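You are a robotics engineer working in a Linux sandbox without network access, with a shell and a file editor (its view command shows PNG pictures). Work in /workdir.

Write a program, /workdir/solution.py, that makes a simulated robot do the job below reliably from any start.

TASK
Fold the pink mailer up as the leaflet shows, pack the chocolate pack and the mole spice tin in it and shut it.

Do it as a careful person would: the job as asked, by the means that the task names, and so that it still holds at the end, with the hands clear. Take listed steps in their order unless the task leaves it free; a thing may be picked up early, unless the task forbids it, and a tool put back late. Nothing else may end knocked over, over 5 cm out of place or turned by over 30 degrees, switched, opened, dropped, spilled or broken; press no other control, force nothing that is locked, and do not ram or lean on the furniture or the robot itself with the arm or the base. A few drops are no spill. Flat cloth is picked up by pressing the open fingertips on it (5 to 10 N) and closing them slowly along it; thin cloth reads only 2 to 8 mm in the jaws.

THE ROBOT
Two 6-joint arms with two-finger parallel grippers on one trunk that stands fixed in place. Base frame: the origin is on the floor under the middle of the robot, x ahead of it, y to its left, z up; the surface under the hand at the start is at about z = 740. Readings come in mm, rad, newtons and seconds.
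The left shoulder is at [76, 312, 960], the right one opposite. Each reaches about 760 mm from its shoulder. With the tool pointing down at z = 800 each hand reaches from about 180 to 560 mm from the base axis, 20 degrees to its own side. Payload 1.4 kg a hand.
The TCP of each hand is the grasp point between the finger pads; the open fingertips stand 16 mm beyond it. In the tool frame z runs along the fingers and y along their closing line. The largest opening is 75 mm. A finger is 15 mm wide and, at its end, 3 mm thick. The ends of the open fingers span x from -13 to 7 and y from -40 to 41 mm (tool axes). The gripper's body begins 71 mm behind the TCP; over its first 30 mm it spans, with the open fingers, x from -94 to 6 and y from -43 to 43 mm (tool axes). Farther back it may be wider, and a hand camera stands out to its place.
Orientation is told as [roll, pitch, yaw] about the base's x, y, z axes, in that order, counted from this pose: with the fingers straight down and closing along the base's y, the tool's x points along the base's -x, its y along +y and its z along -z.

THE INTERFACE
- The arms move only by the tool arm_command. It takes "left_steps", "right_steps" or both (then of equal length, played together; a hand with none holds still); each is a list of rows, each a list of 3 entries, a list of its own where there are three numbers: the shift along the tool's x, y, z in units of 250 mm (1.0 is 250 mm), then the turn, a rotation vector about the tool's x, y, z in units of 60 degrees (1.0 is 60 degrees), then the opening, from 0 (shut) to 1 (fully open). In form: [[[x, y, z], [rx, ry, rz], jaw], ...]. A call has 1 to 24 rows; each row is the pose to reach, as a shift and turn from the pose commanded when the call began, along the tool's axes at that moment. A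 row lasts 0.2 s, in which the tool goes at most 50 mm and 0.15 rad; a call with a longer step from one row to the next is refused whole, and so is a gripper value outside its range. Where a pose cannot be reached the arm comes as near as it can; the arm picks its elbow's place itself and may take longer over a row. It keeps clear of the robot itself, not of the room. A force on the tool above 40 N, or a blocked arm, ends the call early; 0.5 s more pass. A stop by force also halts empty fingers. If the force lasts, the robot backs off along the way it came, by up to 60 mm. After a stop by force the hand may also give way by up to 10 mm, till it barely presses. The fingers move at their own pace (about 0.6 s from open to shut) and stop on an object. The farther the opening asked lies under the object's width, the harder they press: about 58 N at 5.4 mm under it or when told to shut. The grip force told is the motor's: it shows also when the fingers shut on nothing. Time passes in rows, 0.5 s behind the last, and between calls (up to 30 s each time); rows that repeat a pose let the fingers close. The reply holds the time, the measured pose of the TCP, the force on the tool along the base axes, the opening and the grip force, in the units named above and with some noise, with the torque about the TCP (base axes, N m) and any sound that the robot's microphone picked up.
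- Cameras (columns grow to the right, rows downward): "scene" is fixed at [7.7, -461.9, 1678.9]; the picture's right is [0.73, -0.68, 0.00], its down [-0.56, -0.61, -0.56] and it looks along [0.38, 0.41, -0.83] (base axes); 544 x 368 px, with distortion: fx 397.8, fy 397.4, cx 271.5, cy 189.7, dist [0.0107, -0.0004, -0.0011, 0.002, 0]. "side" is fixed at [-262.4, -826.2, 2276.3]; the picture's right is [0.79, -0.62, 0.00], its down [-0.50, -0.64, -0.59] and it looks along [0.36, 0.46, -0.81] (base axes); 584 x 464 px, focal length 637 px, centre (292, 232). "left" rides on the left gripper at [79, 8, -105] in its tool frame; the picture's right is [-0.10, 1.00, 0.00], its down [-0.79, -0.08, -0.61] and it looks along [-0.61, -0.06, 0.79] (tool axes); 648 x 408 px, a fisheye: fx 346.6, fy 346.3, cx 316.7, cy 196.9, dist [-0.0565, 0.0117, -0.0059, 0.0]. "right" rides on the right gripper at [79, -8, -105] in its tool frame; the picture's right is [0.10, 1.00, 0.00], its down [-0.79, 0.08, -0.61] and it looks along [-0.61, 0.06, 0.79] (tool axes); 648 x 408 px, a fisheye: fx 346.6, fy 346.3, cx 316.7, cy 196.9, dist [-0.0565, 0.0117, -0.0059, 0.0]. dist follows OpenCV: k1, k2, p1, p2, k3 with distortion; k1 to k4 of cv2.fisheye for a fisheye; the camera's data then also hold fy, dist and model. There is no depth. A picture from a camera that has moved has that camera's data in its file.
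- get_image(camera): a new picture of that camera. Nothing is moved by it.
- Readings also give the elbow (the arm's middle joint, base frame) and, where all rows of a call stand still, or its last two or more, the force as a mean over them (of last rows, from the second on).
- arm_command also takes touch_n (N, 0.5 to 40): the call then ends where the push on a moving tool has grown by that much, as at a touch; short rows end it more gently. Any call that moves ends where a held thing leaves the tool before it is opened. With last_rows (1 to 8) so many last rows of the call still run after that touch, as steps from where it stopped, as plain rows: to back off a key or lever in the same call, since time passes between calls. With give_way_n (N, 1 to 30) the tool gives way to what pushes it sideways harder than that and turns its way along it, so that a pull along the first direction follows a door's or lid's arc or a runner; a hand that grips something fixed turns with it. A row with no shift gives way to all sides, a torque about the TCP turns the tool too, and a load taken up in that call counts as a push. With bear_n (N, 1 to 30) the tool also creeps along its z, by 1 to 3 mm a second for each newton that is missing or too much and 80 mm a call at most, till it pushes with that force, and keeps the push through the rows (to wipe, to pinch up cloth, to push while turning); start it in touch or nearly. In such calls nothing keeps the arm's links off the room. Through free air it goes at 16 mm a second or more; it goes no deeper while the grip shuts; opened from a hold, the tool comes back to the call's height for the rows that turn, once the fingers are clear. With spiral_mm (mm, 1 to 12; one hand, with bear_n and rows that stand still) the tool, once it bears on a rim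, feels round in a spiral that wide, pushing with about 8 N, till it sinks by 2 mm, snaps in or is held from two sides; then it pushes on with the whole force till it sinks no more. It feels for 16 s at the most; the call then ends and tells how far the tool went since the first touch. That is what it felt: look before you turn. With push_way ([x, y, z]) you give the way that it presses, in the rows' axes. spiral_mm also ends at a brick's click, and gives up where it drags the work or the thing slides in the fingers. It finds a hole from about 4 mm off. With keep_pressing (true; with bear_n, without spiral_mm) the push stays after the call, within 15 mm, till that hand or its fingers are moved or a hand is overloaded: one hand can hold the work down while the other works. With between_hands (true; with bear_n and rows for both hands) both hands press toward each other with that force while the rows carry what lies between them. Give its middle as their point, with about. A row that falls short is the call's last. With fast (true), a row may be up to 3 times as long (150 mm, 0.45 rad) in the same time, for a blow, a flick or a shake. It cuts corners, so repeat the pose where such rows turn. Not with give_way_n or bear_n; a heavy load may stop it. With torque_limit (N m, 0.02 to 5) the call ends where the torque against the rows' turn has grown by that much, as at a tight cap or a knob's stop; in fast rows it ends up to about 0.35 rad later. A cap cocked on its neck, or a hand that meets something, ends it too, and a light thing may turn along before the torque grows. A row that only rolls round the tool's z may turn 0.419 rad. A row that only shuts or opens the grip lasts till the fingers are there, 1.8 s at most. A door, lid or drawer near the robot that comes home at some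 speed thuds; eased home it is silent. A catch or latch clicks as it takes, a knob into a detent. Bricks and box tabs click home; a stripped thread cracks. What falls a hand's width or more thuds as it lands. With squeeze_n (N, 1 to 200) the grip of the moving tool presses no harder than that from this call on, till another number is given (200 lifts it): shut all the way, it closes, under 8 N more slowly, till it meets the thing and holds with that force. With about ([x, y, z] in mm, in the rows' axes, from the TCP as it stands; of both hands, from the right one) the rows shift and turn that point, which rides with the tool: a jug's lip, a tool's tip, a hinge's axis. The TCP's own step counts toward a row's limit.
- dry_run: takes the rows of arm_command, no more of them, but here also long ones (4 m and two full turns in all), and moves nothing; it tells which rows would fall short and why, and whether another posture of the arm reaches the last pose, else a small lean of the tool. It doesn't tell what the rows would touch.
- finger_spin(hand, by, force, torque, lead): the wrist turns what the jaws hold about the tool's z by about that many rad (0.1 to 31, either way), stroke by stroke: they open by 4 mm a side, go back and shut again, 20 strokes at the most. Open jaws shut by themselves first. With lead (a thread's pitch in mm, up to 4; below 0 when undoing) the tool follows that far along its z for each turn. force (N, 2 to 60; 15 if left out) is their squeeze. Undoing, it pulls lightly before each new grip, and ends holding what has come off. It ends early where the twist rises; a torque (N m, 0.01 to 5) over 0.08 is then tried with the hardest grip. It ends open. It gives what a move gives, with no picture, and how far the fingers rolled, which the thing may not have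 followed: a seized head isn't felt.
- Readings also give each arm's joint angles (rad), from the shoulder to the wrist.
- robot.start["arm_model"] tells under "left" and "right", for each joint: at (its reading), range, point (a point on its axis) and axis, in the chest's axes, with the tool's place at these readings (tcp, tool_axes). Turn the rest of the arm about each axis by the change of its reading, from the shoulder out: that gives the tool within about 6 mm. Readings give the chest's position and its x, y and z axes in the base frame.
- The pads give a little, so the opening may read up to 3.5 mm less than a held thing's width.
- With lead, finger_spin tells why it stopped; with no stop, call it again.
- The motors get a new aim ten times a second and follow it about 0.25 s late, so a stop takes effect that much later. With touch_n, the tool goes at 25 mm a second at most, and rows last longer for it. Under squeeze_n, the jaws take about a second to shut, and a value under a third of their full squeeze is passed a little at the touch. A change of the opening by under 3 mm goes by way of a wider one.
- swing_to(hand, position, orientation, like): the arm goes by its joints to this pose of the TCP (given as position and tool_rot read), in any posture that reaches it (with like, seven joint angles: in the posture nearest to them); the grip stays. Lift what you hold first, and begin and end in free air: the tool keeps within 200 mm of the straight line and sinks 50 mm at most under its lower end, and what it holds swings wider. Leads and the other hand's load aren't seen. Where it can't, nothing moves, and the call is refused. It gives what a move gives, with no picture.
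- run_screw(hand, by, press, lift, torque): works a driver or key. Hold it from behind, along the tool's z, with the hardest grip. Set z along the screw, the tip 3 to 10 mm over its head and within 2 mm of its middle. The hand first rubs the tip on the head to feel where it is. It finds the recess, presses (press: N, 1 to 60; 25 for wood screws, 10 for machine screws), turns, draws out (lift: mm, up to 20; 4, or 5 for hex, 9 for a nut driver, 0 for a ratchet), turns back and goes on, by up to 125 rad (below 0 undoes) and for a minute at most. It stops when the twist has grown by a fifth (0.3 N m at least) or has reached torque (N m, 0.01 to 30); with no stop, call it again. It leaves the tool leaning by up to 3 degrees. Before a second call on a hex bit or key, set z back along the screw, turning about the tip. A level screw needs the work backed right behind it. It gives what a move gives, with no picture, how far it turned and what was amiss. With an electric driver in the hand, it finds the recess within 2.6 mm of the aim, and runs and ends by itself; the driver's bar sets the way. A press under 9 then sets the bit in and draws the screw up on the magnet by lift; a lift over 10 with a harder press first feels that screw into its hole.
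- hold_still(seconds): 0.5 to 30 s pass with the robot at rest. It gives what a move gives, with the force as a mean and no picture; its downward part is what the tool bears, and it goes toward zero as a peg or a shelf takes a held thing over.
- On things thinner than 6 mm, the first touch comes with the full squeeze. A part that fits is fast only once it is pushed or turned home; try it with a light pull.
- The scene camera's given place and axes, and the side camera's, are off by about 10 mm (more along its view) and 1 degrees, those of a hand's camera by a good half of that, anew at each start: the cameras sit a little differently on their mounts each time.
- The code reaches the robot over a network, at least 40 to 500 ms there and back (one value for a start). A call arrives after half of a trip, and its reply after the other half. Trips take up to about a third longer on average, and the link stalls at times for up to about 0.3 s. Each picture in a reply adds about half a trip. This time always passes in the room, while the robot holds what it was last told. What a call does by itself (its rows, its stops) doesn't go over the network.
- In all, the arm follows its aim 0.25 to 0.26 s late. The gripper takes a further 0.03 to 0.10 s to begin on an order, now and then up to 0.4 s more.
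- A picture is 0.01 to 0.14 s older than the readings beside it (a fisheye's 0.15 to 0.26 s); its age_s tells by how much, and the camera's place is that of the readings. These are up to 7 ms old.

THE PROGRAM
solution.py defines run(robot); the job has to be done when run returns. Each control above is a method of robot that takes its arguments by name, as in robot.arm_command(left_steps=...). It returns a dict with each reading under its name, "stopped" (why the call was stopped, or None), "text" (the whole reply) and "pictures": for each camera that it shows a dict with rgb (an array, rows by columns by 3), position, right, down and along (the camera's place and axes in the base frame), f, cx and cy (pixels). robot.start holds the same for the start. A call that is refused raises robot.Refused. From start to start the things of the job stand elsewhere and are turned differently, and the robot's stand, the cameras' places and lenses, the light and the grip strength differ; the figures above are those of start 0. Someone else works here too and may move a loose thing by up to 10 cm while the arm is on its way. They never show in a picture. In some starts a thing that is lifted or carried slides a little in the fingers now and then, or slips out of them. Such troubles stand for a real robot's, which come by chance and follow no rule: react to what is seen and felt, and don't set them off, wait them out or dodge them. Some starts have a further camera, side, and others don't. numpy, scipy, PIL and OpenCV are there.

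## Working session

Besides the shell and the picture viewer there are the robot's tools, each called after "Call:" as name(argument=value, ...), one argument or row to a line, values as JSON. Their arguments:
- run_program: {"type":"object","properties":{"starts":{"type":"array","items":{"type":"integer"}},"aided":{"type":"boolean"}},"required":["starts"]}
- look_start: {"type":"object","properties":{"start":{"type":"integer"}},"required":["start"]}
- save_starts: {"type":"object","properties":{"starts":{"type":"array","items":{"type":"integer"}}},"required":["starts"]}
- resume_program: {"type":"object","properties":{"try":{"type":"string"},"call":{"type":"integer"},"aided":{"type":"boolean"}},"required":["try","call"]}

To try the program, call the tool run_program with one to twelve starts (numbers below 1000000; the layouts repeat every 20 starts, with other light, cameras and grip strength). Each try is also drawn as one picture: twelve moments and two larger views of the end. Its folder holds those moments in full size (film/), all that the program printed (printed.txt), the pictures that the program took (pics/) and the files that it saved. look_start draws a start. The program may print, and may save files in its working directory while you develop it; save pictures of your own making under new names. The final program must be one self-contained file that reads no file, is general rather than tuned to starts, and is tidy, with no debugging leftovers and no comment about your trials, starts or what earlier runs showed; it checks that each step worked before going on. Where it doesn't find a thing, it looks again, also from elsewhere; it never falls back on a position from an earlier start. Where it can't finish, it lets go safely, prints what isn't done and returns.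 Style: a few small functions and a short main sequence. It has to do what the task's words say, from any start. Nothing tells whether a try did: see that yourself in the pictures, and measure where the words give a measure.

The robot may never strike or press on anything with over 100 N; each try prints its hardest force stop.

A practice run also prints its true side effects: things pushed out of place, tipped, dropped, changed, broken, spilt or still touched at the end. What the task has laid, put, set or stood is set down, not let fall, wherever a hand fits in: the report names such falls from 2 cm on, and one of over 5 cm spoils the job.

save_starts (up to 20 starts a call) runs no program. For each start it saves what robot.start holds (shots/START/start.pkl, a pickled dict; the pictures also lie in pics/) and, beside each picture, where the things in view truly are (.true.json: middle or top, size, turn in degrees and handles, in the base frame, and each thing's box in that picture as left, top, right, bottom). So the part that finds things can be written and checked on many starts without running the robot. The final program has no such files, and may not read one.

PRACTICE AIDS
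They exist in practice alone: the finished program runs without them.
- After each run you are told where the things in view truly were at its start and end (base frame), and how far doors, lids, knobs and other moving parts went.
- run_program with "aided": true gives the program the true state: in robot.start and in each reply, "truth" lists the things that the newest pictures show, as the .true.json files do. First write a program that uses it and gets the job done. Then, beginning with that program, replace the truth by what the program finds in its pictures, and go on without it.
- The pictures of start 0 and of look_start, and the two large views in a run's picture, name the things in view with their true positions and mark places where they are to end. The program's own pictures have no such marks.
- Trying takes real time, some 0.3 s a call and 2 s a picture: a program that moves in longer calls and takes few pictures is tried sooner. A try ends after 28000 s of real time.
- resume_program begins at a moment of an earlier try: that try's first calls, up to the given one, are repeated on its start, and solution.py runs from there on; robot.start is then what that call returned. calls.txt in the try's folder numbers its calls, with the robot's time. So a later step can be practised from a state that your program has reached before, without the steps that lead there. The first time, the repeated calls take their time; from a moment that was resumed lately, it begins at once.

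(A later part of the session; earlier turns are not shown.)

```bash
cd /workdir && cat prog.py | sed -n 520,1050p
```

```text
        return self.pose[:2, 3] + rays[:, :2] * (z - self.pose[2, 3]) / np.minimum(rays[:, 2:], -1e-3)

    def render(self, points, half):
        """Paints the panels from far to near: their number on their faces, 255 on their cut edges."""
        toward = -np.sign((points * half).sum(1))[:, None] * half
        near, far = (np.int32(self.project(p) * 4) for p in (points + toward, points - toward * CUT[:, None]))
        depth = norm(points, axis=1)
        parts = [np.flatnonzero(OWNER == i) for i in range(len(PANELS))]
        labels = np.zeros(self.pink.shape, np.uint8)
        for part in sorted(parts, key=lambda part: -depth[part].max()):
            cv2.fillPoly(labels, [far[part]], 255, shift=2)
            cv2.fillPoly(labels, [near[part]], int(OWNER[part[0]]) + 1, shift=2)
        return labels, toward

    def agreement(self, box):
        """How well a box explains the picture, and the most that it could."""
        points, _, half = box.seen_from(self.pose)
        labels = self.render(points, half)[0]
        faces, cuts = cv2.inRange(labels, 1, 254), cv2.inRange(labels, 255, 255)
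        return sum(cv2.mean(gain, mask)[0] * cv2.countNonZero(mask)
                   for gain, mask in ((self.face_gain, faces), (self.cut_gain, cuts)))

    def edges(self, image, pixels, normals, reach):
        """Looks along the normals for the nearest strong fall in an image: its place and its height."""
        steps = np.arange(-reach - 1.5, reach + 1.6, 0.5)
        line = sample(image, pixels[:, None] + normals[:, None] * steps[:, None], np.nan)
        fall, steps = np.nan_to_num(line[:, :-4] - line[:, 4:]), steps[2:-2]
        rows = np.arange(len(fall))
        best = (fall * np.exp(-0.5 * (steps / reach) ** 2))[:, 1:-1].argmax(1) + 1
        before, peak, after = (fall[rows, best + k] for k in (-1, 0, 1))
        along = steps[best] + np.clip(0.25 * (before - after) / np.minimum(before - 2 * peak + after, -1e-6), -0.5, 0.5)
        return pixels + normals * along[:, None], peak

    def normals(self, points, ways):
        pixels = self.project(points)
        return pixels, unit(self.project(points + ways) - pixels)[:, ::-1] * vec(1, -1)

    def match(self, box, camera, reach):
        """Pairs the outline points where pink should end with where it does end."""
        points, ways, half = box.seen_from(camera)
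        labels, toward = self.render(points, half)
        pixels, normals = self.normals(points + toward, ways)
        sides = [map_coordinates(labels, (pixels + k * normals).T[::-1], order=0) for k in (-1.5, 1.5)]
        own, bare = [side == OWNER + 1 for side in sides], [side % 255 == 0 for side in sides]
        outward = 1.0 * (own[0] & bare[1]) - (own[1] & bare[0])
        used = np.flatnonzero(outward * (sample(self.clear, pixels) > 0.99))
        normals = normals[used] * outward[used, None]
        found, height = self.edges(self.magenta, pixels[used], normals, reach)
        beyond = np.minimum(*(sample(self.pink, found + k * normals) for k in (1.5, 3)))
        good = (height > 8) & (beyond < 0.7) & (sample(self.clear, found) > 0.99)
        face = np.sign((toward * half).sum(1))[used, None]
        return used[good], face[good], found[good], normals[good], len(used)


def robust(errors, scale):
    return np.sign(errors) * scale * np.sqrt(np.log1p((errors / scale) ** 2))


def search(pictures, box, names, widest=32, finest=2):
    """Shifts the box and swings the named creases, in ever finer steps, to explain the pictures best."""
    def score(state):
        if np.abs(state[3:] - 60).max() > 95:
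            return -np.inf
        return sum(picture.agreement(Box(state)) for picture in pictures) - np.abs(state - box.state)[3:].sum()

    state, best = box.state, score(box.state)
    moves = np.eye(len(state))[[0, 1, 2] + [INDEX[name] for name in names]]
    moves[2] /= 2
    for size in widest / 2.0 ** np.arange(np.log2(widest / finest) + 1):
        for _ in range(5):
            before = best
            for move in moves:
                for trial in (state + size * move, state - size * move):
                    value = score(trial)
                    if value > best + 2:
                        state, best = trial, value
                        break
            if best == before:
                break
    return best, Box(state)


def refine(pictures, box, spread, camera_spread, reaches=(8, 4, 3)):
    """Fits the box and the cameras' poses to the edges, as far as the spreads let them move.
    Also gives the share of the expected edges that were found where they belong."""
    spreads = np.r_[spread, np.tile(np.repeat(camera_spread, 3), len(pictures))]
    free = np.flatnonzero(spreads)

    def unpack(x):
        change = np.zeros(len(spreads))
        change[free] = x * spreads[free]
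        shifts = change[len(spread):].reshape(-1, 6)
        return Box(box.state + change[:len(spread)]), [p.pose @ shifted(s) for p, s in zip(pictures, shifts)]

    def misses(x):
        trial, cameras = unpack(x)
        for picture, camera, (used, face, found, normals, _) in zip(pictures, cameras, matches):
            points, _, half = trial.seen_from(camera)
            yield ((picture.project(points[used] + face * half[used]) - found) * normals).sum(1)

    x = np.zeros(len(free))
    for reach in reaches:
        trial, cameras = unpack(x)
        matches = [picture.match(trial, camera, reach) for picture, camera in zip(pictures, cameras)]
        x = least_squares(lambda x: np.r_[robust(np.concatenate(list(misses(x))), reach / 4), x], x, max_nfev=5).x
    hits = sum((np.abs(miss) < 1.5).sum() for miss in misses(x))
    return *unpack(x), hits / max(40, sum(match[-1] for match in matches))


def finger_outline(jaw):
    """Points on the edges of the fingers' flat faces, and the way out from them, in the tool's frame."""
    z = np.r_[np.arange(12, -11, -2.0), np.arange(-18, -49, -3.0)]
    slope = np.where(z > -13, 0.166, 0.404)
    y = jaw / 2 + np.where(z > -13, 2.27 + (12 - z) * slope, 8.68 - (18 + z) * slope)
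    points = np.r_[np.c_[np.full(len(z), 7), y, z], [(7, jaw / 2 + 0.8, 15)] * 4]
    out = np.r_[unit(V + np.outer(slope, Z)), [Z] * 4]
    return np.r_[points, points * (1, -1, 1)], np.r_[out, out * (1, -1, 1)]


def fit_mount(pictures, told):
    """Where the camera sits on the gripper, from where it sees the fingers."""
    def misses(x):
        view = inv(told @ shifted(x))
        return np.concatenate([((picture.project(carried(view, points)) - found) * normals).sum(1)
                               for picture, points, found, normals in matches])

    x, spread = np.zeros(6), vec(20, 20, 20, 1, 0.4, 1)
    for reach in (22, 12, 5, 4):
        view, matches = inv(told @ shifted(x)), []
        for picture in pictures:
            points, out = finger_outline(picture.jaw)
            seen, out = carried(view, points), out @ view[:3, :3].T
            pixels, normals = picture.normals(seen, np.cross(out, view[:3, 0]))
            normals *= np.sign(((picture.project(seen + out) - pixels) * normals).sum(1))[:, None]
            found, height = picture.edges(-picture.rgb[..., 0], pixels, normals, reach)
            matches.append((picture, points[height > 20], found[height > 20], normals[height > 20]))
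        x = least_squares(lambda x: np.r_[robust(misses(x), max(0.5, reach / 8)), x / spread], x).x
    return told @ shifted(x)


Thing = namedtuple("Thing", "name side length width hues spot")
HEIGHT = 20
CHOCOLATE = Thing("chocolate pack", "left", 85, 48, (0.45, 0.9), (555, 312))
TIN = Thing("spice tin", "right", 55, 55, (-0.2, 0.3), (545, -255))


def colours_of(picture, thing):
    """The pixels that have a thing's own colour, and those that may belong to it."""
    r, g, b = cv2.split(picture.colour)
    warmth, hue = (r - b) / (r + g + b + 30), (g - b) / np.maximum(r - b, 1)
    own = (warmth > 0.24) & (hue > thing.hues[0]) & (hue < thing.hues[1])
    return np.float32(own), cv2.morphologyEx(np.uint8((warmth > 0.16) & (hue < thing.hues[1])), cv2.MORPH_CLOSE, disc(3))


def find_thing(picture, thing):
    """Where a thing lies on the table: its middle and the heading of its length, or None."""
    own, mask = colours_of(picture, thing)
    best, place = 22, None
    for contour in cv2.findContours(mask, cv2.RETR_EXTERNAL, cv2.CHAIN_APPROX_NONE)[0]:
        pixels = contour[:, 0]
        if len(pixels) < 30 or own[cv2.fillPoly(0 * mask, [pixels], 1) > 0].mean() < 0.1:
            continue
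        low, high = (cv2.convexHull(np.float32(picture.on_plane(pixels, TABLE + z))) for z in (0, HEIGHT))
        area, footprint = cv2.intersectConvexConvex(low, high)  # what the outline covers both at its foot and its top
        if area > 0.55 * thing.length * thing.width:
            (x, y), sides, heading = cv2.minAreaRect(footprint)
            miss = abs(max(sides) - thing.length) + abs(min(sides) - thing.width)
            if miss < best and 150 < x < 780 and abs(y) < 600:
                best, place = miss, vec(x, y, heading + 90 * (sides[1] > sides[0]))
    return place


# ---------------------------------------------------------------- the robot and what it knows

RESTS = [((-70, 140, 130), tool(-90, 25)), ((-70, 200, 210), tool(-80, 20, 60)), ((-40, 110, 250), tool(-90, 10))]


class Cell:
    """The two hands, and the mailer as it was last seen."""

    def __init__(self, robot):
        self.robot, self.reply = robot, robot.start
        self.box = flat_box((340, 0, 0))
        self.hands = self.left, self.right = Hand(self, "left"), Hand(self, "right")
        self.sightings, self.blank_places = [], []
        self.pictures = []
        self.things = {}  # where the things to be packed were last seen on the table
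        self.clicks = 0
        self.locked = {"base"}  # the panels that can swing no more
        self.lose_command()

    def call(self, control, **arguments):
        try:
            reply = getattr(self.robot, control)(**arguments)
        except self.robot.Refused as why:
            raise Setback(why) from why
        if "left_position" in reply:
            self.reply = reply
        self.clicks += "click" in reply["text"]
        return reply

    def lose_command(self):
        """After a stop the commanded poses are about the measured ones."""
        self.command_known = False
        for hand in self.hands:
            hand.sent = np.r_[hand.joints(), hand.last.jaw]

    def restate_command(self):
        for hand in self.hands:
            pose = hand.arm.chain(hand.sent[:6])[0]
            angles = Rotation.from_matrix(pose[:3, :3] @ FINGERS_DOWN).as_euler("xyz")
            self.call("swing_to", hand=hand.name, position=list(pose[:3, 3]), orientation=list(angles),
                      like=self.reply[hand.name + "_joint angles"])
        self.command_known = True

    def spaced(self, commands):
        """The commands, with rows put in wherever a step would be too long."""
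        rows = [np.array([hand.sent for hand in self.hands])]
        for command in commands:
            steps = [hand.shift(a, b) for hand, a, b in zip(self.hands, rows[-1], command)]
            count = int(max(max(norm(step[:3]) / 46, norm(step[3:]) / 8) for step in steps)) + 1
            rows += list(np.linspace(rows[-1], command, count + 1)[1:])
        return rows[1:]

    def play(self, **options):
        """Runs the planned rows of both hands together."""
        count = max(len(hand.rows) for hand in self.hands)
        rows = {hand: hand.rows + [hand.last] * (count - len(hand.rows)) for hand in self.hands}
        commands = list(zip(*(list(hand.commands(rows[hand], rows[hand.other])) for hand in self.hands)))
        for hand in self.hands:
            hand.rows = []
        for _ in range(count // 8 + 8):
            commands = self.spaced(commands)
            if not commands:
                return
            batch = commands[:24]
            steps = {hand.name + "_steps": [hand.step_to(row[i]) for row in batch] for i, hand in enumerate(self.hands)}
            reply = self.call("arm_command", **steps, **options)
            for hand, command in zip(self.hands, batch[-1]):
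                hand.sent = command
            if not reply["stopped"] and "out of reach" not in reply["text"]:
                commands = commands[24:]
                continue
            self.lose_command()
            let_slip = re.search(r"stopped in row (\d+).*left the tool", reply["text"])  # also when card gives way
            if not let_slip:
                raise Setback(reply["stopped"] or "a pose is out of reach")
            commands = commands[int(let_slip[1]) - 1:]
        raise Setback("the move was stopped again and again")

    def dwell(self, seconds):
        self.call("hold_still", seconds=seconds)

    def rest(self, viewpoint=0):
        """Both hands go to where their cameras see the box."""
        place = np.clip(self.box.place, (330, -60, -8), (450, 60, 8))
        for hand in self.hands:
            hand.loosen().to(*hand.placed(place, *RESTS[viewpoint]), jaw=0, push=NONE).wait(1)
        self.play()
        if not self.command_known:
            self.restate_command()

    def back_off(self):
        """Both hands set down what they carry, let go and draw out along their fingers."""
        for hand in self.hands:
            hand.halt()
        for hand in self.hands:
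            if hand.opening() > hand.last.jaw + 35:
                hand.set_down(vec(*hand.at()[:2], 5))
            hand.stay()
        for hand in sorted(self.hands, key=lambda hand: -hand.at()[2]):
            for _ in range(3):
                try:
                    p, R, jaw, _ = hand.aim()
                    out = p - np.clip(170 - p[2], 20, 110) * R[:, 2]
                    hand.to(jaw=min(75, jaw + 10 * (jaw > 1))).to(out, step=15).to((*out[:2], max(out[2], 130))).go()
                    break
                except Setback:
                    hand.stay()

    def picture(self, hand):
        return Picture(hand, self.call("get_image", camera=hand.name)["pictures"][hand.name])

    def measure(self, hopes, scatter):
        """Fits the box to new pictures. Each hope gives creases that may have moved, and where to."""
        def best_from(places):
            starts = [self.box.folded(hope).moved(place) for place in places for hope in ({}, *hopes)]
            return max((search(self.pictures, start, names) for start in starts), key=lambda found: found[0])[1]

        self.pictures = [self.picture(hand) for hand in self.hands]
        names = sorted({name for hope in hopes for name in hope} - self.locked)
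        box = best_from(self.box.place + scatter)
        if norm(box.place - self.box.place) > 30:
            box = best_from([box.place])
        spread = np.r_[4, 4, 2, [3 * (name not in self.locked) for name in PANELS]]
        box, _, quality = refine(self.pictures, box, spread, (0.2, 0.05))
        if quality > 0.5:
            self.box = box
        return quality > 0.5

    def note_things(self):
        for picture in self.pictures:
            for thing in self.things:
                place = find_thing(picture, thing) if picture.hand.name == thing.side else None
                if place is not None and norm(place[:2] - self.things[thing][:2]) > 12:
                    self.things[thing] = place

    def look(self, *hopes):
        """Measures the box from one viewpoint after the other, with ever less trust in what is known."""
        scatter = [NONE]
        for viewpoint in (0, 1, 2, 0):
            try:
                self.rest(viewpoint)
            except Setback:
                self.back_off()
                continue
            if self.measure(hopes, scatter):
                return self.note_things()
            hopes += ({name: self.box[name] for name in PANELS},) * (len(scatter) == 1)
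            scatter = [NONE, 70 * U, -70 * U, 70 * V, -70 * V]
        raise Unfinished("the mailer cannot be made out")


# ---------------------------------------------------------------- calibration on the flat blank

HIGH_VIEWS = [((-20, 150, 230), tool(-90, 0, 0), 0), ((-30, 90, 200), tool(-90, 20), 0),
              ((40, 60, 120), tool(0, 5, 0), 75), ((10, 120, 70), tool(-60, 25, 0), 40), ((-20, 110, 70), tool(0, 0, 35), 20)]
LOW_VIEWS = [(*RESTS[0], 0), ((-10, 20, 60), tool(0, 35, 0), 50), ((60, 10, 80), tool(-90, 30, 60), 0),
             ((30, 130, 60), tool(-90, 58), 75), ((0, 120, 60), tool(-66, 60), 25),
             ((-10, 0, 60), tool(-90, 25, 0), 0), ((0, 140, 70), tool(0, -12, 0), 0)]


def fit_arms(cell):
    """Fits the arms' errors and the blank's places to all sightings; gives each one's miss in mm."""
    def misses(x):
        errors, places = dict(zip(cell.hands, x[:36].reshape(2, -1))), x[36:].reshape(-1, 3)
        return np.array([shift_between(on_table(places[epoch]) @ camera @ inv(hand.arm.mount),
                                       hand.arm.true_pose(q, errors[hand], sag))
                         for hand, epoch, q, sag, camera in cell.sightings]) * vec(1, 1, 1, 2, 2, 2)

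    def costs(x):
        return np.r_[misses(x).ravel(), 0.5 * x[:36] / np.tile(ERROR_SPREAD, 2)]

    x = np.r_[cell.left.arm.errors, cell.right.arm.errors, np.ravel(cell.blank_places)]
    x = least_squares(costs, x, max_nfev=4).x
    cell.left.arm.errors, cell.right.arm.errors = x[:36].reshape(2, -1)
    cell.blank_places = list(x[36:].reshape(-1, 3))
    cell.box = flat_box(cell.blank_places[-1])
    return norm(misses(x), axis=1)


def photograph(cell, views):
    """Each hand in turn takes pictures of the blank while the other keeps out of sight."""
    place, pictures = np.clip(cell.box.place, (335, -80, -10), (360, 80, 10)), []
    for hand in cell.hands:
        hand.other.aside().go()
        for p, R, jaw in views:
            hand.to(*hand.placed(place, p, R), jaw).wait(2).go()
            pictures.append(cell.picture(hand))
    cell.right.aside().go()
    return pictures


def find_blank(cell):
    for viewpoint in (1, 2, 0):
        cell.rest(viewpoint)
        pictures = [cell.picture(hand) for hand in cell.hands]
        starts = [flat_box((340, y, yaw)) for y in (-80, 140) for yaw in range(-120, 181, 60)]
        _, box = max((search(pictures[::-1], start, [], 64, 16) for start in starts), key=lambda found: found[0])
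        if any(sight(picture, box) is not None for picture in pictures):
            cell.box = box
            return
    raise Unfinished("the flat mailer is not to be seen")


def sight(picture, box):
    """The camera's pose in the frame of the flat blank, or None."""
    picture.locate()
    _, box = search([picture], box, [])
    _, (camera,), quality = refine([picture], box, 0 * box.state, (30, 5), (20, 10, 5, 3))
    return inv(on_table(box.place)) @ camera if quality > 0.6 else None


def calibrate(cell, views):
    """Learns where the fingers truly are. It begins anew if the blank is moved meanwhile."""
    known = cell.sightings, cell.blank_places
    for _ in range(3):
        cell.sightings, cell.blank_places = list(known[0]), known[1] + [cell.box.place]
        pictures = photograph(cell, views)
        for hand in cell.hands:
            own = [picture for picture in pictures if picture.hand is hand]
            if not known[0]:
                hand.arm.mount = fit_mount(own, hand.arm.told_mount)
            for picture in own:
                camera = sight(picture, cell.box)
                if camera is not None:
                    cell.sightings.append((hand, len(known[1]), picture.q, hand.arm.sag(picture.q), camera))
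                    if len(cell.sightings) < 10:
                        fit_arms(cell)
        new = [sighting[0] for sighting in cell.sightings[len(known[0]):]]
        if min(map(new.count, cell.hands)) > len(views) / 2 and np.sort(fit_arms(cell))[-2] < 3:
            cell.pictures = pictures
            return
        find_blank(cell)
    raise Unfinished("the arms could not be calibrated on the blank")


# ---------------------------------------------------------------- basic moves

ON_BASE = vec(7, -9, CARD + 0.5), tool(-90, 26, 96, 35)
ON_RIM = vec(-20, 84.5, 66.5), tool(-90, 28, forward=28)
Key = namedtuple("Key", "angle radius gap heading lean inward jaw", defaults=(0, 0))


def hold(hand, p, R, force, height=85):
    """Presses the shut fingertips on the base at p."""
    p = vec(*p[:2], CARD + 0.5)
    hand.loosen().to(p + height * Z, R, 0).to(p + 9 * Z).to(p, step=3).to(push=-12 * Z).go()
    hand.bear().to(push=-force * Z).go()
    hand.share = 0.8


def hold_rim(hand):
    """Presses the shut fingertips on top of a side wall, which also seats it."""
    p, R = ON_RIM
    hand.loosen().to(p + 50 * V + 40 * Z, R, 0).to(p + 14 * Z).go()
    hand.settle(p + 7 * Z, (3, 0.8, 1.5)).to(p, step=3).to(push=-12 * Z).go()
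    hand.bear().to(push=-22 * Z).go()
    hand.share = 0.6


def release(hand, z=80):
    p = hand.aim().p
    hand.loosen().to(p, push=NONE).by(8 * Z).to((*p[:2], z), step=25).go()


def drag(cell, goal):
    """Both hands press on the side walls and slide the mailer to a place on the table."""
    start, square, grips = cell.box.place, (0, 0, 0), {}
    turn = (goal[2] - start[2] + 180) % 360 - 180
    goal = vec(*goal[:2], start[2] + np.clip(turn, -45, 45))
    for hand in cell.hands:
        p, R = vec(-8, 122, CARD + 1.5), hand.placed(square, NONE, tool(-90, 30, 0))[1]
        p[0] += np.clip(250 - carried(hand.box_frame(), p)[0], 0, 50)  # keeps the hand off the trunk
        if cell.box[hand.name + " outer"] > 20:
            p, R = ON_RIM if cell.box[hand.name + " outer"] > 80 else ON_BASE
        hand.loosen().to((*p[:2], 90), R, 0).to(p + 9 * Z).to(p, step=3).to(push=-7 * Z)
        grips[hand] = p
    cell.play()
    places = np.linspace(start, goal, int(norm((goal - start) * (1, 1, 2.2)) / 8) + 3)
    for hand, p in grips.items():
        path = [hand.placed(place, p, np.eye(3))[0] for place in places]
        hand.bear()
        for a, b in zip(path, path[1:]):
            hand.to(b, push=4.5 * unit(b - a) - 7 * Z)
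    cell.play()
    for hand in cell.hands:
        lag = (hand.aim().p - hand.at()) * (1, 1, 0)
        hand.shift_aim(np.clip(1.2 * lag, -20, 20)).wait(1)
    cell.play()
    cell.box = cell.box.moved(goal)
    for hand in cell.hands:
        hand.loosen().to(hand.at() + 2 * Z, push=NONE).by(8 * Z).to((*hand.aim().p[:2], 90))
    cell.play()


def springback(angle):
    return np.interp(angle, [0, 25, 46, 82, 129], [0, 24, 29, 45, 58])


class Crease:
    """A fold line through a point. Its panel lies along flat at first and along up at 90 degrees."""

    def __init__(self, at, flat, up, stiffness):
        self.at, self.flat, self.up, self.stiffness = vec(*at), flat, up, stiffness  # N mm a degree

    def way(self, angle):
        return cos(angle) * self.flat + sin(angle) * self.up

    def point(self, angle, radius, gap=0):
        """A point at a radius from the crease and a gap behind the panel."""
        return self.at + radius * self.way(angle) - gap * self.way(angle + 90)


def key_at(keys, angle):
    columns = np.transpose([Key(*key) for key in keys])
    return Key(angle, *(np.interp(angle, columns[0], column) for column in columns[1:]))


def key_pose(crease, keys, angle):
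    key = key_at(keys, angle)
    return crease.point(angle, key.radius, key.gap), tool(key.heading, key.lean)


def fold(hand, crease, keys, angles, rest=0, dwell=4, step=6):
    """A fingertip swings a panel from the first angle to the second, holds it there while the
    crease sets, and lets it spring back up to the third. The keys say how it lies behind the panel."""
    first, top, last = angles
    for angle in np.linspace(first, top, int((top - first) / step) + 2)[1:]:
        key = key_at(keys, angle)
        force = crease.stiffness * np.clip(angle - rest, 0, springback(angle)) / key.radius
        push = (force + 1.5) * crease.way(angle + 90) - force * key.inward * crease.way(angle)
        hand.to(*key_pose(crease, keys, angle), key.jaw, push)
    hand.wait(3).go(chunk=3)
    hand.cell.dwell(dwell)
    hand.relax()
    for angle in np.linspace(top, last, int((top - last) / 12) + 2)[1:]:
        hand.to(*key_pose(crease, keys, angle), push=push * max(0, 1 - (top - angle) / 40))
    hand.go()


def scoop(hand, R, path):
    """Lifts an edge that lies flat: the lower fingertip slides into it from the side and follows its path."""
    edge, hand.finger = path[0], 1
    beside = edge + 12 * V
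    hand.to(beside + 45 * Z, R, 75).settle(beside + 8 * Z, (2, 1.5, 5), step=15).to(beside - 6 * Z, step=3).go()
    hand.level = np.clip(hand.level + hand.at()[2] - edge[2], -6, 6)
    hand.to(beside, step=2).to(edge, step=2.5).go()
    for i, p in enumerate(path[1:]):
        hand.to(p, step=2.5 if i < 2 else 6)
    hand.go()


def slide_under(hand, p, R, way):
    """The lower fingertip slides along the table, under a raised ear, to p."""
    hand.finger = 1
    hand.to(p - 75 * way + 8 * Z, R, 75, step=10).to(p - 72 * way - 3 * Z, step=3)
    hand.to(p - 68 * way).to(p - 24 * way, step=8).to(p, step=4).go()


# ---------------------------------------------------------------- the tray
```

```bash
cd /workdir && cat prog.py | sed -n 1050,1530p
```

```text
# ---------------------------------------------------------------- the tray

BACK = Crease((51.5, 68, 1.5), U, Z, 12)
SIDE = Crease((0, 88.2, 1.5), V, Z, 0)
FRONT = Crease((-51.5, 70, 1.5), -U, Z, 13)
BACK_KEYS = [(14, 90, 6, -78, 70, 0.3), (55, 90, 6, -80, 70, 0.3), (78, 90, 6, -95, 72, 0.3),
             (100, 90, 6, -99, 70, 0.3), (125, 87, 6, -100, 68, 0.3), (145, 85, 6, -100, 66, 0.3)]
FRONT_KEYS = [(25, 52, 3, -62, 64, 0.3), (75, 52, 6, -62, 62, 0.3), (100, 51, 7, -60, 58, 0.3),
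              (125, 50, 5, -58, 52, 0.1), (148, 50, 4, -56, 50, 0)]


def raise_ear(hand, u, heading):
    """Bends a flat ear up a little, so that a finger can get under its wall."""
    ear = Crease((u, 80, 1.5), V, Z, 0)
    scoop(hand, tool(heading, 60), [ear.point(angle, 47) for angle in np.linspace(0, 44, 9)])
    hand.to((u, 140, 32), step=8).go()


def start_back_wall(hand, _):
    hold(hand.other, (0, 5), tool(-90, 20, 0), 24)
    if hand.cell.box["left back ear"] < 11:
        raise_ear(hand, 82, -90)
    way = rot(-80 * Z) @ U
    slide_under(hand, vec(94, 72, 3.2), tool(-80, 68), way)
    fold(hand, Crease((51.5, 74, 1.5), U, Z, 13), [(5, 42, 2, -80, 68, 0, 75)], (5, 62, 18), dwell=1, step=4)
    hand.by(15 * Z - 75 * way, step=20).by(50 * Z).go()
    release(hand.other)


def start_front_wall(hand, _):
    hold(hand.other, (-15, -10), tool(-90, 30, 0, 6), 23)
    if hand.cell.box["left front ear"] < 11:
        raise_ear(hand, -78, -98)
    slide_under(hand, vec(-99, 70, 3.2), tool(-62, 66), -V)
    keys = [(4, 48, 2, -62, 66, 0.3, 75), (50, 50, 4, -62, 66, 0.4, 75), (92, 50, 6, -60, 62, 0.3, 45)]
    fold(hand, FRONT, keys, (4, 92, 35), dwell=2, step=5)
    hand.to((-100, 165, 55), jaw=0).loosen().to((-60, 160, 70), tool(-90, 45))
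    for gap in (-34, 18, -10):  # bends the ear back, or it would jam on the side wall
        hand.to(FRONT.point(50, 36, gap) + 50 * V, step=14).wait(2)
    hand.by(40 * V + 40 * Z).go()
    release(hand.other)


def swing_back_wall(hand, keys, top, dwell):
    """The shut fingers go behind the lid from the side and swing it up with the back wall."""
    rest = hand.cell.box["back"]
    first = np.clip(rest - 24, 14, 52)
    p, R = key_pose(BACK, keys, first)
    hand.loosen().to((40, 220, 110), tool(-75, 65), 0).to(p + 100 * V - 20 * U + 10 * Z, R).to(p + 80 * V - 14 * U)
    hand.to(p, step=20).go()
    fold(hand, BACK, keys, (first, top, 66), rest, dwell)
    hand.to((95, 170, 100), tool(-78, 68)).to((40, 225, 110)).go()


def fold_back_wall(hand, more):
    holder = hand.other
    hold(holder, (-22, -10), tool(0, 57, -90), 24, height=35)
    swing_back_wall(hand, BACK_KEYS, 150 + more, 6)
    release(holder, 40)
    holder.to((-25, 110, 80), tool(-90, 30, 0)).go()


def swing_front_wall(hand, top, dwell):
    """The shut fingers go behind the raised front wall and swing it on."""
    rest = hand.cell.box["front"]
    first = np.clip(rest - 20, 12, 58)
    p, R = key_pose(FRONT, FRONT_KEYS, first)
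    hand.loosen().to((-80, 190, 90), R, 0).to(p + 85 * V + 15 * Z).to(p, step=20).go()
    fold(hand, FRONT, FRONT_KEYS, (first, top, 84), rest, dwell)
    hand.by(30 * Z).to((-50, 180, 100)).go()


def fold_front_wall(hand, more):
    hold(hand.other, (19, -10), tool(-90, 38, 0, 6), 20)
    swing_front_wall(hand, 149 + more, 6)
    release(hand.other)


def fold_ear(hand, end, top):
    """Folds the front ear (end -1) or the back ear (end 1) in."""
    crease = Crease((end * 52.5, 85, 15), V, -end * U, 3.6)
    keys = [(-35, 46, 32, -76, 55), (0, 36, 13, -72, 55), (50, 34, 7, -72, 55), (100, 34, 4, -72, 55), (150, 34, 5, -72, 52)]
    if end > 0:
        keys = [(-35, 38, 20, -78, 55), (0, 34, 7, -88, 55), (50, 34, 6, -95, 55), (100, 34, 4, -85, 55), (150, 34, 5, -62, 55)]
    p, R = key_pose(crease, keys, -35)
    hand.loosen().to(p + (5 * end, 55, 35), R, 0).to(p).go()
    fold(hand, crease, keys, (-35, top, 75), step=9)
    hand.by(45 * V + 20 * Z).to((0, 190, 55)).go()


def fold_ears(hand, more):
    ears = {hand.name + " front ear": -1, hand.name + " back ear": 1}
    hold(hand.other, *ON_BASE, 20)
    for name, end in ears.items():
        if hand.cell.box[name] < 82:
            fold_ear(hand, end, 150 + 2 * more)
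    release(hand.other, 90)


def inner_wall_point(outer, top, radius):
    """A point on the inner wall, with the outer wall at one angle and the two top creases together at another."""
    return SIDE.point(outer, 63.1) + 6.8 * SIDE.way(outer + top / 2) + radius * SIDE.way(outer + top)


def start_side(hand):
    hold(hand.other, *ON_BASE, 22)
    angles = [0, 1.5, 3, 5, 10, 15, 21, 27, 33, 40]
    scoop(hand, tool(-90, 60), [inner_wall_point(angle, 1.1 * angle, 56) - 25 * U for angle in angles])
    hand.to((-25, 235, 50), step=20).by(15 * V + 40 * Z).go()
    release(hand.other, 90)


def roll_side(hand):
    """The upper finger rolls the inner wall over the ears while the lower one backs the outer wall."""
    def reach(*keys):
        for v, z, lean, jaw, push_v, push_z in keys:
            shy = min(lean, 40) / 5  # keeps the gripper's body off the wing
            hand.to((-16 - shy, v, z), tool(-90, lean, forward=26 + shy), jaw, (0, push_v, push_z), step=9, turn=4.6)
        hand.go(chunk=3)

    box, outer = hand.cell.box, hand.cell.box[hand.name + " outer"]
    hold(hand.other, *ON_BASE, 22)
    if box[hand.other.name + " outer"] < 80:  # the ears of a wall that leans out stand in the way
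        swing_back_wall(hand, [BACK_KEYS[1], (88, 90, 6, -87, 69)], 88, 0.5)
        swing_front_wall(hand, 84, 0.5)
    if box[hand.name + " rim"] + box[hand.name + " inner"] < 75:
        hand.loosen().to((-15, 250, 100), tool(-90, 60, forward=18), 0).to((-15, 250, 20)).to((-15, 198, 9), step=15).go()
        hand.finger = -1
        reach((159, 74, 56, 0, -3, 1), (113, 96, 48, 0, -4, -1), (85, 95, 46, 66, -3, -3), (60, 80, 44, 43, -2, -4))
    else:  # it has been rolled before and has sprung open
        hand.loosen().finger = 1
        hand.to((-15, 200, 70), tool(-90, 56, forward=20), 75).to((-15, 185, 5)).to((-15, 135, 5), step=12).go()
        reach(*((*SIDE.point(angle, 44, 3)[1:], 56, 75, -6 * sin(angle), 6 * cos(angle)) for angle in (15, 40, 65, 90)))
        hand.finger = -1
    hand.other.share = 0
    reach((54, 70, 40, 48, 0, -5), (54, 60, 38, 47, 0, -7), (58, 44, 24, 36, 3, -5), (65, 27, 6, 26, 3, -3))
    lock_side(hand)
    release(hand.other, 90)


def lock_side(hand):
    """The fingers shut round both walls and slide down, ever more firmly, till the tab clicks into its slot."""
    clicks = hand.cell.clicks
    for squeeze in (22, 28, 34):
        hand.loosen().to(jaw=max(23, hand.last.jaw)).to((-15, 80, 24), tool(-90, 0, forward=26), 23, NONE, step=9).go()
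        for v, z, jaw in ((83, 26.5, 17), (85, 29, 12), (86, 31, 5), (86, 32, 5), (86, 32, 5)):
            hand.to((-15, v, z), jaw=jaw)
        hand.go(squeeze_n=squeeze)
        try:
            hand.to((-15, 86, 28), push=-16 * Z).to((-15, 86, 14), step=3).go()
        except Setback:  # the walls have come home hard
            hand.halt()
        hand.to(hand.at(), push=NONE)
        if hand.cell.clicks > clicks:
            break
    hand.to(jaw=30).wait(1).to((-36, 86, 88)).go(squeeze_n=200)


def seat_side(hand, lock_anew):
    if lock_anew:
        hand.loosen().to((-45, 84, 110), tool(-90, 0, forward=26), 38).to((-20, 82, 40), step=15).go()
        lock_side(hand)
    hold_rim(hand)
    release(hand, 110)


# ---------------------------------------------------------------- the lid

LID = Crease((53, 0, 64.5), U, Z, 0)
LID_LENGTH = 99.6


def fold_wing(hand, more):
    """The other hand pinches the lid from above while this one folds its wing."""
    holder, upright = hand.other, rot(-7 * V)

    def on_lid(v, height):
        return vec(59, 0, 64) + upright @ vec(0, v, height)

    p = on_lid(-10, 96)
    holder.loosen().to((30, 200, 172), tool(-90, 25, 0, 7), 75).to((72, 130, 172)).to((72, -2, 172))
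    holder.to(p + 20 * U, step=15).to(p, jaw=0, step=8).wait(2).go()
    crease = Crease(on_lid(76.7, 58), V, upright @ -U, 5.5)
    keys = [(-20, 42, 10, -86, 62), (50, 42, 6, -86, 62), (100, 42, 4, -76, 65), (145, 42, 4, -55, 65)]
    start, R = key_pose(crease, keys, -20)
    hand.loosen().to((40, 200, 130), R, 0).to(start + 45 * V + 10 * Z).to(start).go()
    fold(hand, crease, keys, (-20, 148 + 2 * more, 70), step=8)
    hand.by(70 * V + 20 * Z).go()
    holder.to(jaw=50).wait(1).by((8, 8, 16)).to((60, 130, 172)).to((30, 200, 170)).go()


def fold_flap(hand, _):
    """Pinches the flap and turns it forward. It must stay springy, since it holds the lid shut."""
    def pose(lid, flap):
        return LID.point(lid, LID_LENGTH) + 25 * LID.way(lid + flap) + vec(3, 15, 0), tool(-90, 35, 0, lid + flap - 90)

    cell, holder, top = hand.cell, hand.other, 85
    hold_rim(holder)
    p, R = pose(90, 0)
    hand.loosen().to((50, 200, 190), R, 60).to(p + 60 * V + 10 * Z).to(p, step=15).to(jaw=0).wait(3).go()
    for flap in np.linspace(0, top, 18)[1:]:
        lid = 90 - min(6, flap / 7)
        hand.to(*pose(lid, flap), push=0.106 * springback(flap) * LID.way(lid - 90))
    hand.go(chunk=6)
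    cell.dwell(3)
    for flap in np.linspace(top, 40, 8)[1:]:
        hand.relax().to(*pose(86, flap), push=NONE)
    hand.to(jaw=40).wait(1).by(-50 * hand.aim().R[:, 2]).by((10, 30, 30), jaw=0).go()
    release(holder, 110)


def fork(lid, flap, gap, on_lid, on_flap):
    """The pose, opening and push with which one fingertip bears on the lid and one on the flap."""
    outside_lid, outside_flap = LID.way(lid - 90), LID.way(lid + flap - 90)
    first = LID.point(lid, LID_LENGTH - 25, 1.5)
    span = LID.point(lid, LID_LENGTH) + 40 * LID.way(lid + flap) + (1.5 + gap) * outside_flap - first
    along = vec(0, -sin(50), -cos(50))
    span[1] = -span @ along / along[1]
    R = np.c_[np.cross(along, unit(span)), -unit(span), along]
    if R[:, 0] @ (outside_lid + outside_flap) > 0:
        R = R @ rot(180 * Z)
    push = -on_lid * outside_lid - on_flap * outside_flap
    return first + span / 2 + 30 * V - 4 * R[:, 0], R, min(norm(span), 75), push


def shut_lid(hand, _):
    """Swings the lid down, tucks the flap in behind the front wall and presses the lid home."""
    cell, holder = hand.cell, hand.other
    hold_rim(holder)
    p, R, jaw, _ = fork(82, 35, 3, 0, 0)
    hand.loosen().to(p + (8, 90, 30), R, jaw).to(p + 8 * U, step=20).to(p).go()
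    for keys in ([(100, 38, 3, 3, 0)], [(115, 50, 0, 2, 1), (125, 75, 0, 1, 5)], [(133, 100, 0, 3, 8), (140, 110, 0, 4, 8)],
                 [(147, 110, 0, 4, 8), (156, 106, 0, 4, 8)], [(158, 90, 0, 4, 3), (162, 70, 2, 5, 0)],
                 [(170, 40, 6, 8, 0)], [(176, 15, 8, 10, 0), (181, 0, 8, 14, 0)]):
        for key in keys:
            hand.to(*fork(*key), step=6, turn=5.7)
        hand.go().correct()
    cell.dwell(4)
    hand.relax().to(push=NONE).by(15 * Z, step=3).by((0, 100, 80)).go()
    release(holder, 110)


# ---------------------------------------------------------------- the things to be packed

THINGS = CHOCOLATE, TIN
# Where each goes, and its heading and tilt, which keep the wrist off the lid. The tin lies on the chocolate.
BERTHS = {CHOCOLATE: (vec(10, 0, CARD + 5), -90, 13), TIN: (vec(4, 0, CARD + HEIGHT), 0, 0)}
SEARCH_VIEWS = [((440, 270, 190), tool(0, 0, 0)), ((330, 290, 200), tool(0, -10, 0)), ((470, 390, 180), tool(10, 10, 0)),
                ((390, 170, 250), tool(-20, 0, 0)), ((260, 220, 220), tool(-30, -15, 0))]
ORIGIN = 0, 0, 0


def seek(hand, thing):
    """Looks for a thing on the table, from one place after the other."""
    for view in SEARCH_VIEWS:
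        hand.loosen().glide(*hand.placed(ORIGIN, *view), 75).wait(2).go()
        place = find_thing(hand.cell.picture(hand), thing)
        if place is not None:
            hand.cell.things[thing] = place
            return place
    raise Setback(f"the {thing.name} is not to be seen")


def grip_for(hand, thing, place):
    """The turn and lean, and if need be the tilt across, with which the arm reaches a thing best."""
    def poses(turn, lean, tilt):
        p, R = hand.placed((*place[:2], turn), 6 * Z, rot(tilt * U) @ tool(0, lean, 0))
        return (p, R), (p + 50 * Z - 25 * R[:, 2] * (1, 1, 0), R)

    def ease(grip):
        try:
            joints = [hand.joints_for(*pose, 0, hand.arm.home) for pose in poses(*grip)]
        except Setback:
            return -np.inf
        room = (hand.arm.true_pose(joints[1]) @ hand.arm.mount)[0, 3] - 190  # between the camera and the trunk
        return min(15, room, *map(hand.arm.margin, joints)) - grip[1] / 20 - abs(grip[2]) / 2 - abs(grip[0] - outward) / 50

    outward = np.degrees(np.arctan2(*(place[:2] - hand.arm.points[0][:2])[::-1]))
    if thing is TIN:
        grips = [(outward + turn, lean, 0) for turn in (0, -35, 35, -70, 70) for lean in (36, 44)]
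    else:
        turn = outward + (place[2] - outward + 90) % 180 - 90
        grips = [(turn, lean, tilt) for lean in (20, 28, 36, 44) for tilt in (0, -8, 8, -16, 16, -24, 24)]
    grip = max(grips, key=ease)
    return *poses(*grip), grip[1]


def check_grip(hand, thing):
    if abs(hand.opening() - thing.width) > 7:
        raise Setback(f"the {thing.name} is not in the hand")


def pick(hand, thing, place):
    """Takes a thing by its sides, once a look from close by shows it under the hand. Gives the lean."""
    for _ in range(4):
        (p, R), (above, _), lean = grip_for(hand, thing, place)
        hand.loosen().glide(above, R, 75).wait(2).go()
        seen = find_thing(hand.cell.picture(hand), thing)
        seen = seek(hand, thing) if seen is None else seen
        turned = abs((seen[2] - place[2] + 90) % 180 - 90) * (thing is CHOCOLATE)
        place, moved = seen, norm(seen[:2] - place[:2])
        if moved < 15 and turned < 10:
            p = hand.placed(place, 6 * Z, R)[0]
            hand.settle(p + 24 * Z, (2.5, 2.5, 2.5), step=12).to(p, step=6).go()
            hand.to(jaw=0).wait(6).go(squeeze_n=25)
            check_grip(hand, thing)
            return lean
    raise Setback(f"the {thing.name} does not keep its place")


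def put(hand, thing, p, height):
    """Sets the held thing down at p from a height, lets go and rises again."""
    check_grip(hand, thing)
    hand.settle(vec(*p[:2], height), (2, 2, 5), step=25).to(p + 16 * Z, step=10).go()
    hand.set_down(p + 5 * Z)
    check_grip(hand, thing)
    hand.to(jaw=thing.width + 8).wait(2).go(squeeze_n=200)
    hand.to((*p[:2], max(height, 50)), step=15).go()


def in_the_way(thing, place):
    """Whether a thing lies where the blank or the hands will pass."""
    corners = cv2.boxPoints((tuple(place[:2]), (thing.length, thing.width), place[2] * (thing.length > thing.width)))
    x, y = corners.T * [[1], [np.sign(thing.spot[1])]]
    return y.min() < 350 and x.min() < 495 or y.min() < abs(thing.spot[1]) - 42 and x.min() < 610


def park(hand, thing):
    lean = pick(hand, thing, hand.cell.things[thing])
    p, R = hand.placed((*thing.spot, 0), NONE, tool(0, lean, 0))
    hand.loosen().by(20 * Z, step=10).to(p + 26 * Z, R, step=25).go()
    put(hand, thing, p, 26)
    seek(hand, thing)


def pack(hand, thing):
    """Puts a thing in the middle of the tray, clear of where the flap and the wings will come."""
    p, heading, tilt = BERTHS[thing]
    lean = pick(hand, thing, seek(hand, thing))
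    hand.loosen().by(25 * Z, step=10).to((-5, 215, 35), tool(heading, lean, 0, tilt), step=25).go()
    check_grip(hand, thing)
    hand.to((-5, 170, 95), step=20).to((*p[:2], 95), step=25).go()
    put(hand, thing, p, 95)


def lies_in_tray(cell, thing):
    """Whether the last pictures show enough of a thing's colour inside the tray."""
    grid = np.mgrid[-46:47:2, -72:73:2, 1:2].reshape(3, -1).T * vec(1, 1, BERTHS[thing][0][2] + HEIGHT)
    points = carried(on_table(cell.box.place), grid)
    return any(sample(colours_of(picture, thing)[0], picture.project(carried(inv(picture.pose), points))).mean() > 0.06
               for picture in cell.pictures)


# ---------------------------------------------------------------- the job

def attempt(cell, action, *hopes):
    """Runs an action, backs off if it goes wrong, and looks at what has come of it."""
    outcome = None
    try:
        outcome = action()
    except Setback:
        cell.back_off()
    cell.look(*hopes)
    return outcome


def make_room(cell, x, exactly=False):
    """Clears the things out of the way and brings the mailer to where the hands can work on it."""
    for _ in range(10):
        blocking = [thing for thing, place in cell.things.items() if in_the_way(thing, place)]
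        if blocking:
            hand = getattr(cell, blocking[0].side)
            attempt(cell, lambda: park(hand, blocking[0]))
        elif (np.abs(cell.box.place - (x, 0, 0)) > ((4, 8, 2.5) if exactly else (10, 15, 4.5))).any():
            attempt(cell, lambda: drag(cell, vec(x, 0, 0)))
            exactly = False
        else:
            return
    raise Unfinished("the mailer could not be brought into place")


def ensure(hand, step, what, x, goals, tries=5):
    """Repeats a step, ever more firmly, till it is seen to have worked. The goals give, for each
    crease that it moves, the least angle that will do and the angle to expect."""
    cell = hand.cell
    for count in range(tries + 1):
        if all(cell.box[name] >= least for name, (least, _) in goals.items()):
            return
        if count < tries:
            make_room(cell, x, exactly=count > 0)
            attempt(cell, lambda: step(hand, 3 * count), {name: hope for name, (_, hope) in goals.items()})
    raise Unfinished(f"could not {what}")


def prepare(cell):
    find_blank(cell)
    calibrate(cell, HIGH_VIEWS)
    for thing in THINGS:
        seek(getattr(cell, thing.side), thing)
    make_room(cell, 340)
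    calibrate(cell, LOW_VIEWS)
    cell.look()


def fold_walls(cell):
    def ears(end):
        return {f"{side} {end} ear": (-90, -12) for side in ("left", "right")}

    ensure(cell.left, start_back_wall, "lift the back wall", 342, {"back": (21, 28), "left back ear": (-90, 14)})
    ensure(cell.left, fold_back_wall, "fold the back wall up", 406, {"back": (78, 87), **ears("back")})
    ensure(cell.left, start_front_wall, "lift the front wall", 434, {"front": (25, 48), "left front ear": (-90, 0)})
    ensure(cell.left, fold_front_wall, "fold the front wall up", 434, {"front": (80, 88), **ears("front")})


def fold_all_ears(cell):
    for hand in cell.hands:
        ears = {f"{hand.name} {end} ear": (80, 90) for end in ("front", "back")}
        ensure(hand, fold_ears, f"fold the {hand.name} ears in", 412, ears)


def fold_side(hand):
    """Lifts a side, rolls it over and presses it home. Till its tab is heard to click, it is locked anew."""
    cell, clicks, presses = hand.cell, hand.cell.clicks, 0
    names = [f"{hand.name} {panel}" for panel in ("outer", "rim", "inner")]
    lifted, sprung, rolled = (dict(zip(names, angles)) for angles in ((10, 21, 2), (50, 52, 64), (90, 90, 90)))
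    for _ in range(12):
        closed = cell.box[names[0]] > 76
        if closed and presses > 2 * (cell.clicks == clicks):
            locked = names + [f"{hand.name} {end} ear" for end in ("front", "back")]
            cell.box = cell.box.folded(dict.fromkeys(locked, 90))
            cell.locked.update(locked)
            return
        make_room(cell, 412)
        presses = presses + 1 if closed else 0
        if closed:
            attempt(cell, lambda: seat_side(hand, cell.clicks == clicks), rolled, sprung)
        elif sum(cell.box[name] for name in names) < 20:
            attempt(cell, lambda: start_side(hand), lifted)
        else:
            attempt(cell, lambda: roll_side(hand), rolled, sprung)
    raise Unfinished(f"could not roll the {hand.name} side over")


def fold_sides(cell):
    for hand in cell.hands:
        fold_side(hand)


def pack_things(cell):
    for thing in THINGS:
        for _ in range(5):
            make_room(cell, 400)
            attempt(cell, lambda: pack(getattr(cell, thing.side), thing))
            if lies_in_tray(cell, thing):
                del cell.things[thing]
                break
        else:
            raise Unfinished(f"could not pack the {thing.name}")


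def close_lid(cell):
    for hand in cell.hands:
        ensure(hand, fold_wing, f"fold the {hand.name} wing", 400, {hand.name + " wing": (86, 93)})
    ensure(cell.left, fold_flap, "fold the flap", 400, {"flap": (25, 40)})
    ensure(cell.left, shut_lid, "shut the lid", 400, {"lid": (84, 90), "flap": (60, 88), "back": (0, 90)})


def run(robot):
    cell = Cell(robot)
    to_do = [prepare, fold_walls, fold_all_ears, fold_sides, pack_things, close_lid]
    try:
        while to_do:
            to_do[0](cell)
            to_do.pop(0)
    except (Unfinished, Setback) as why:
        cell.back_off()
        print(f"Stopped: {why}. Not done:", ", ".join(step.__name__.replace("_", " ") for step in to_do))
```

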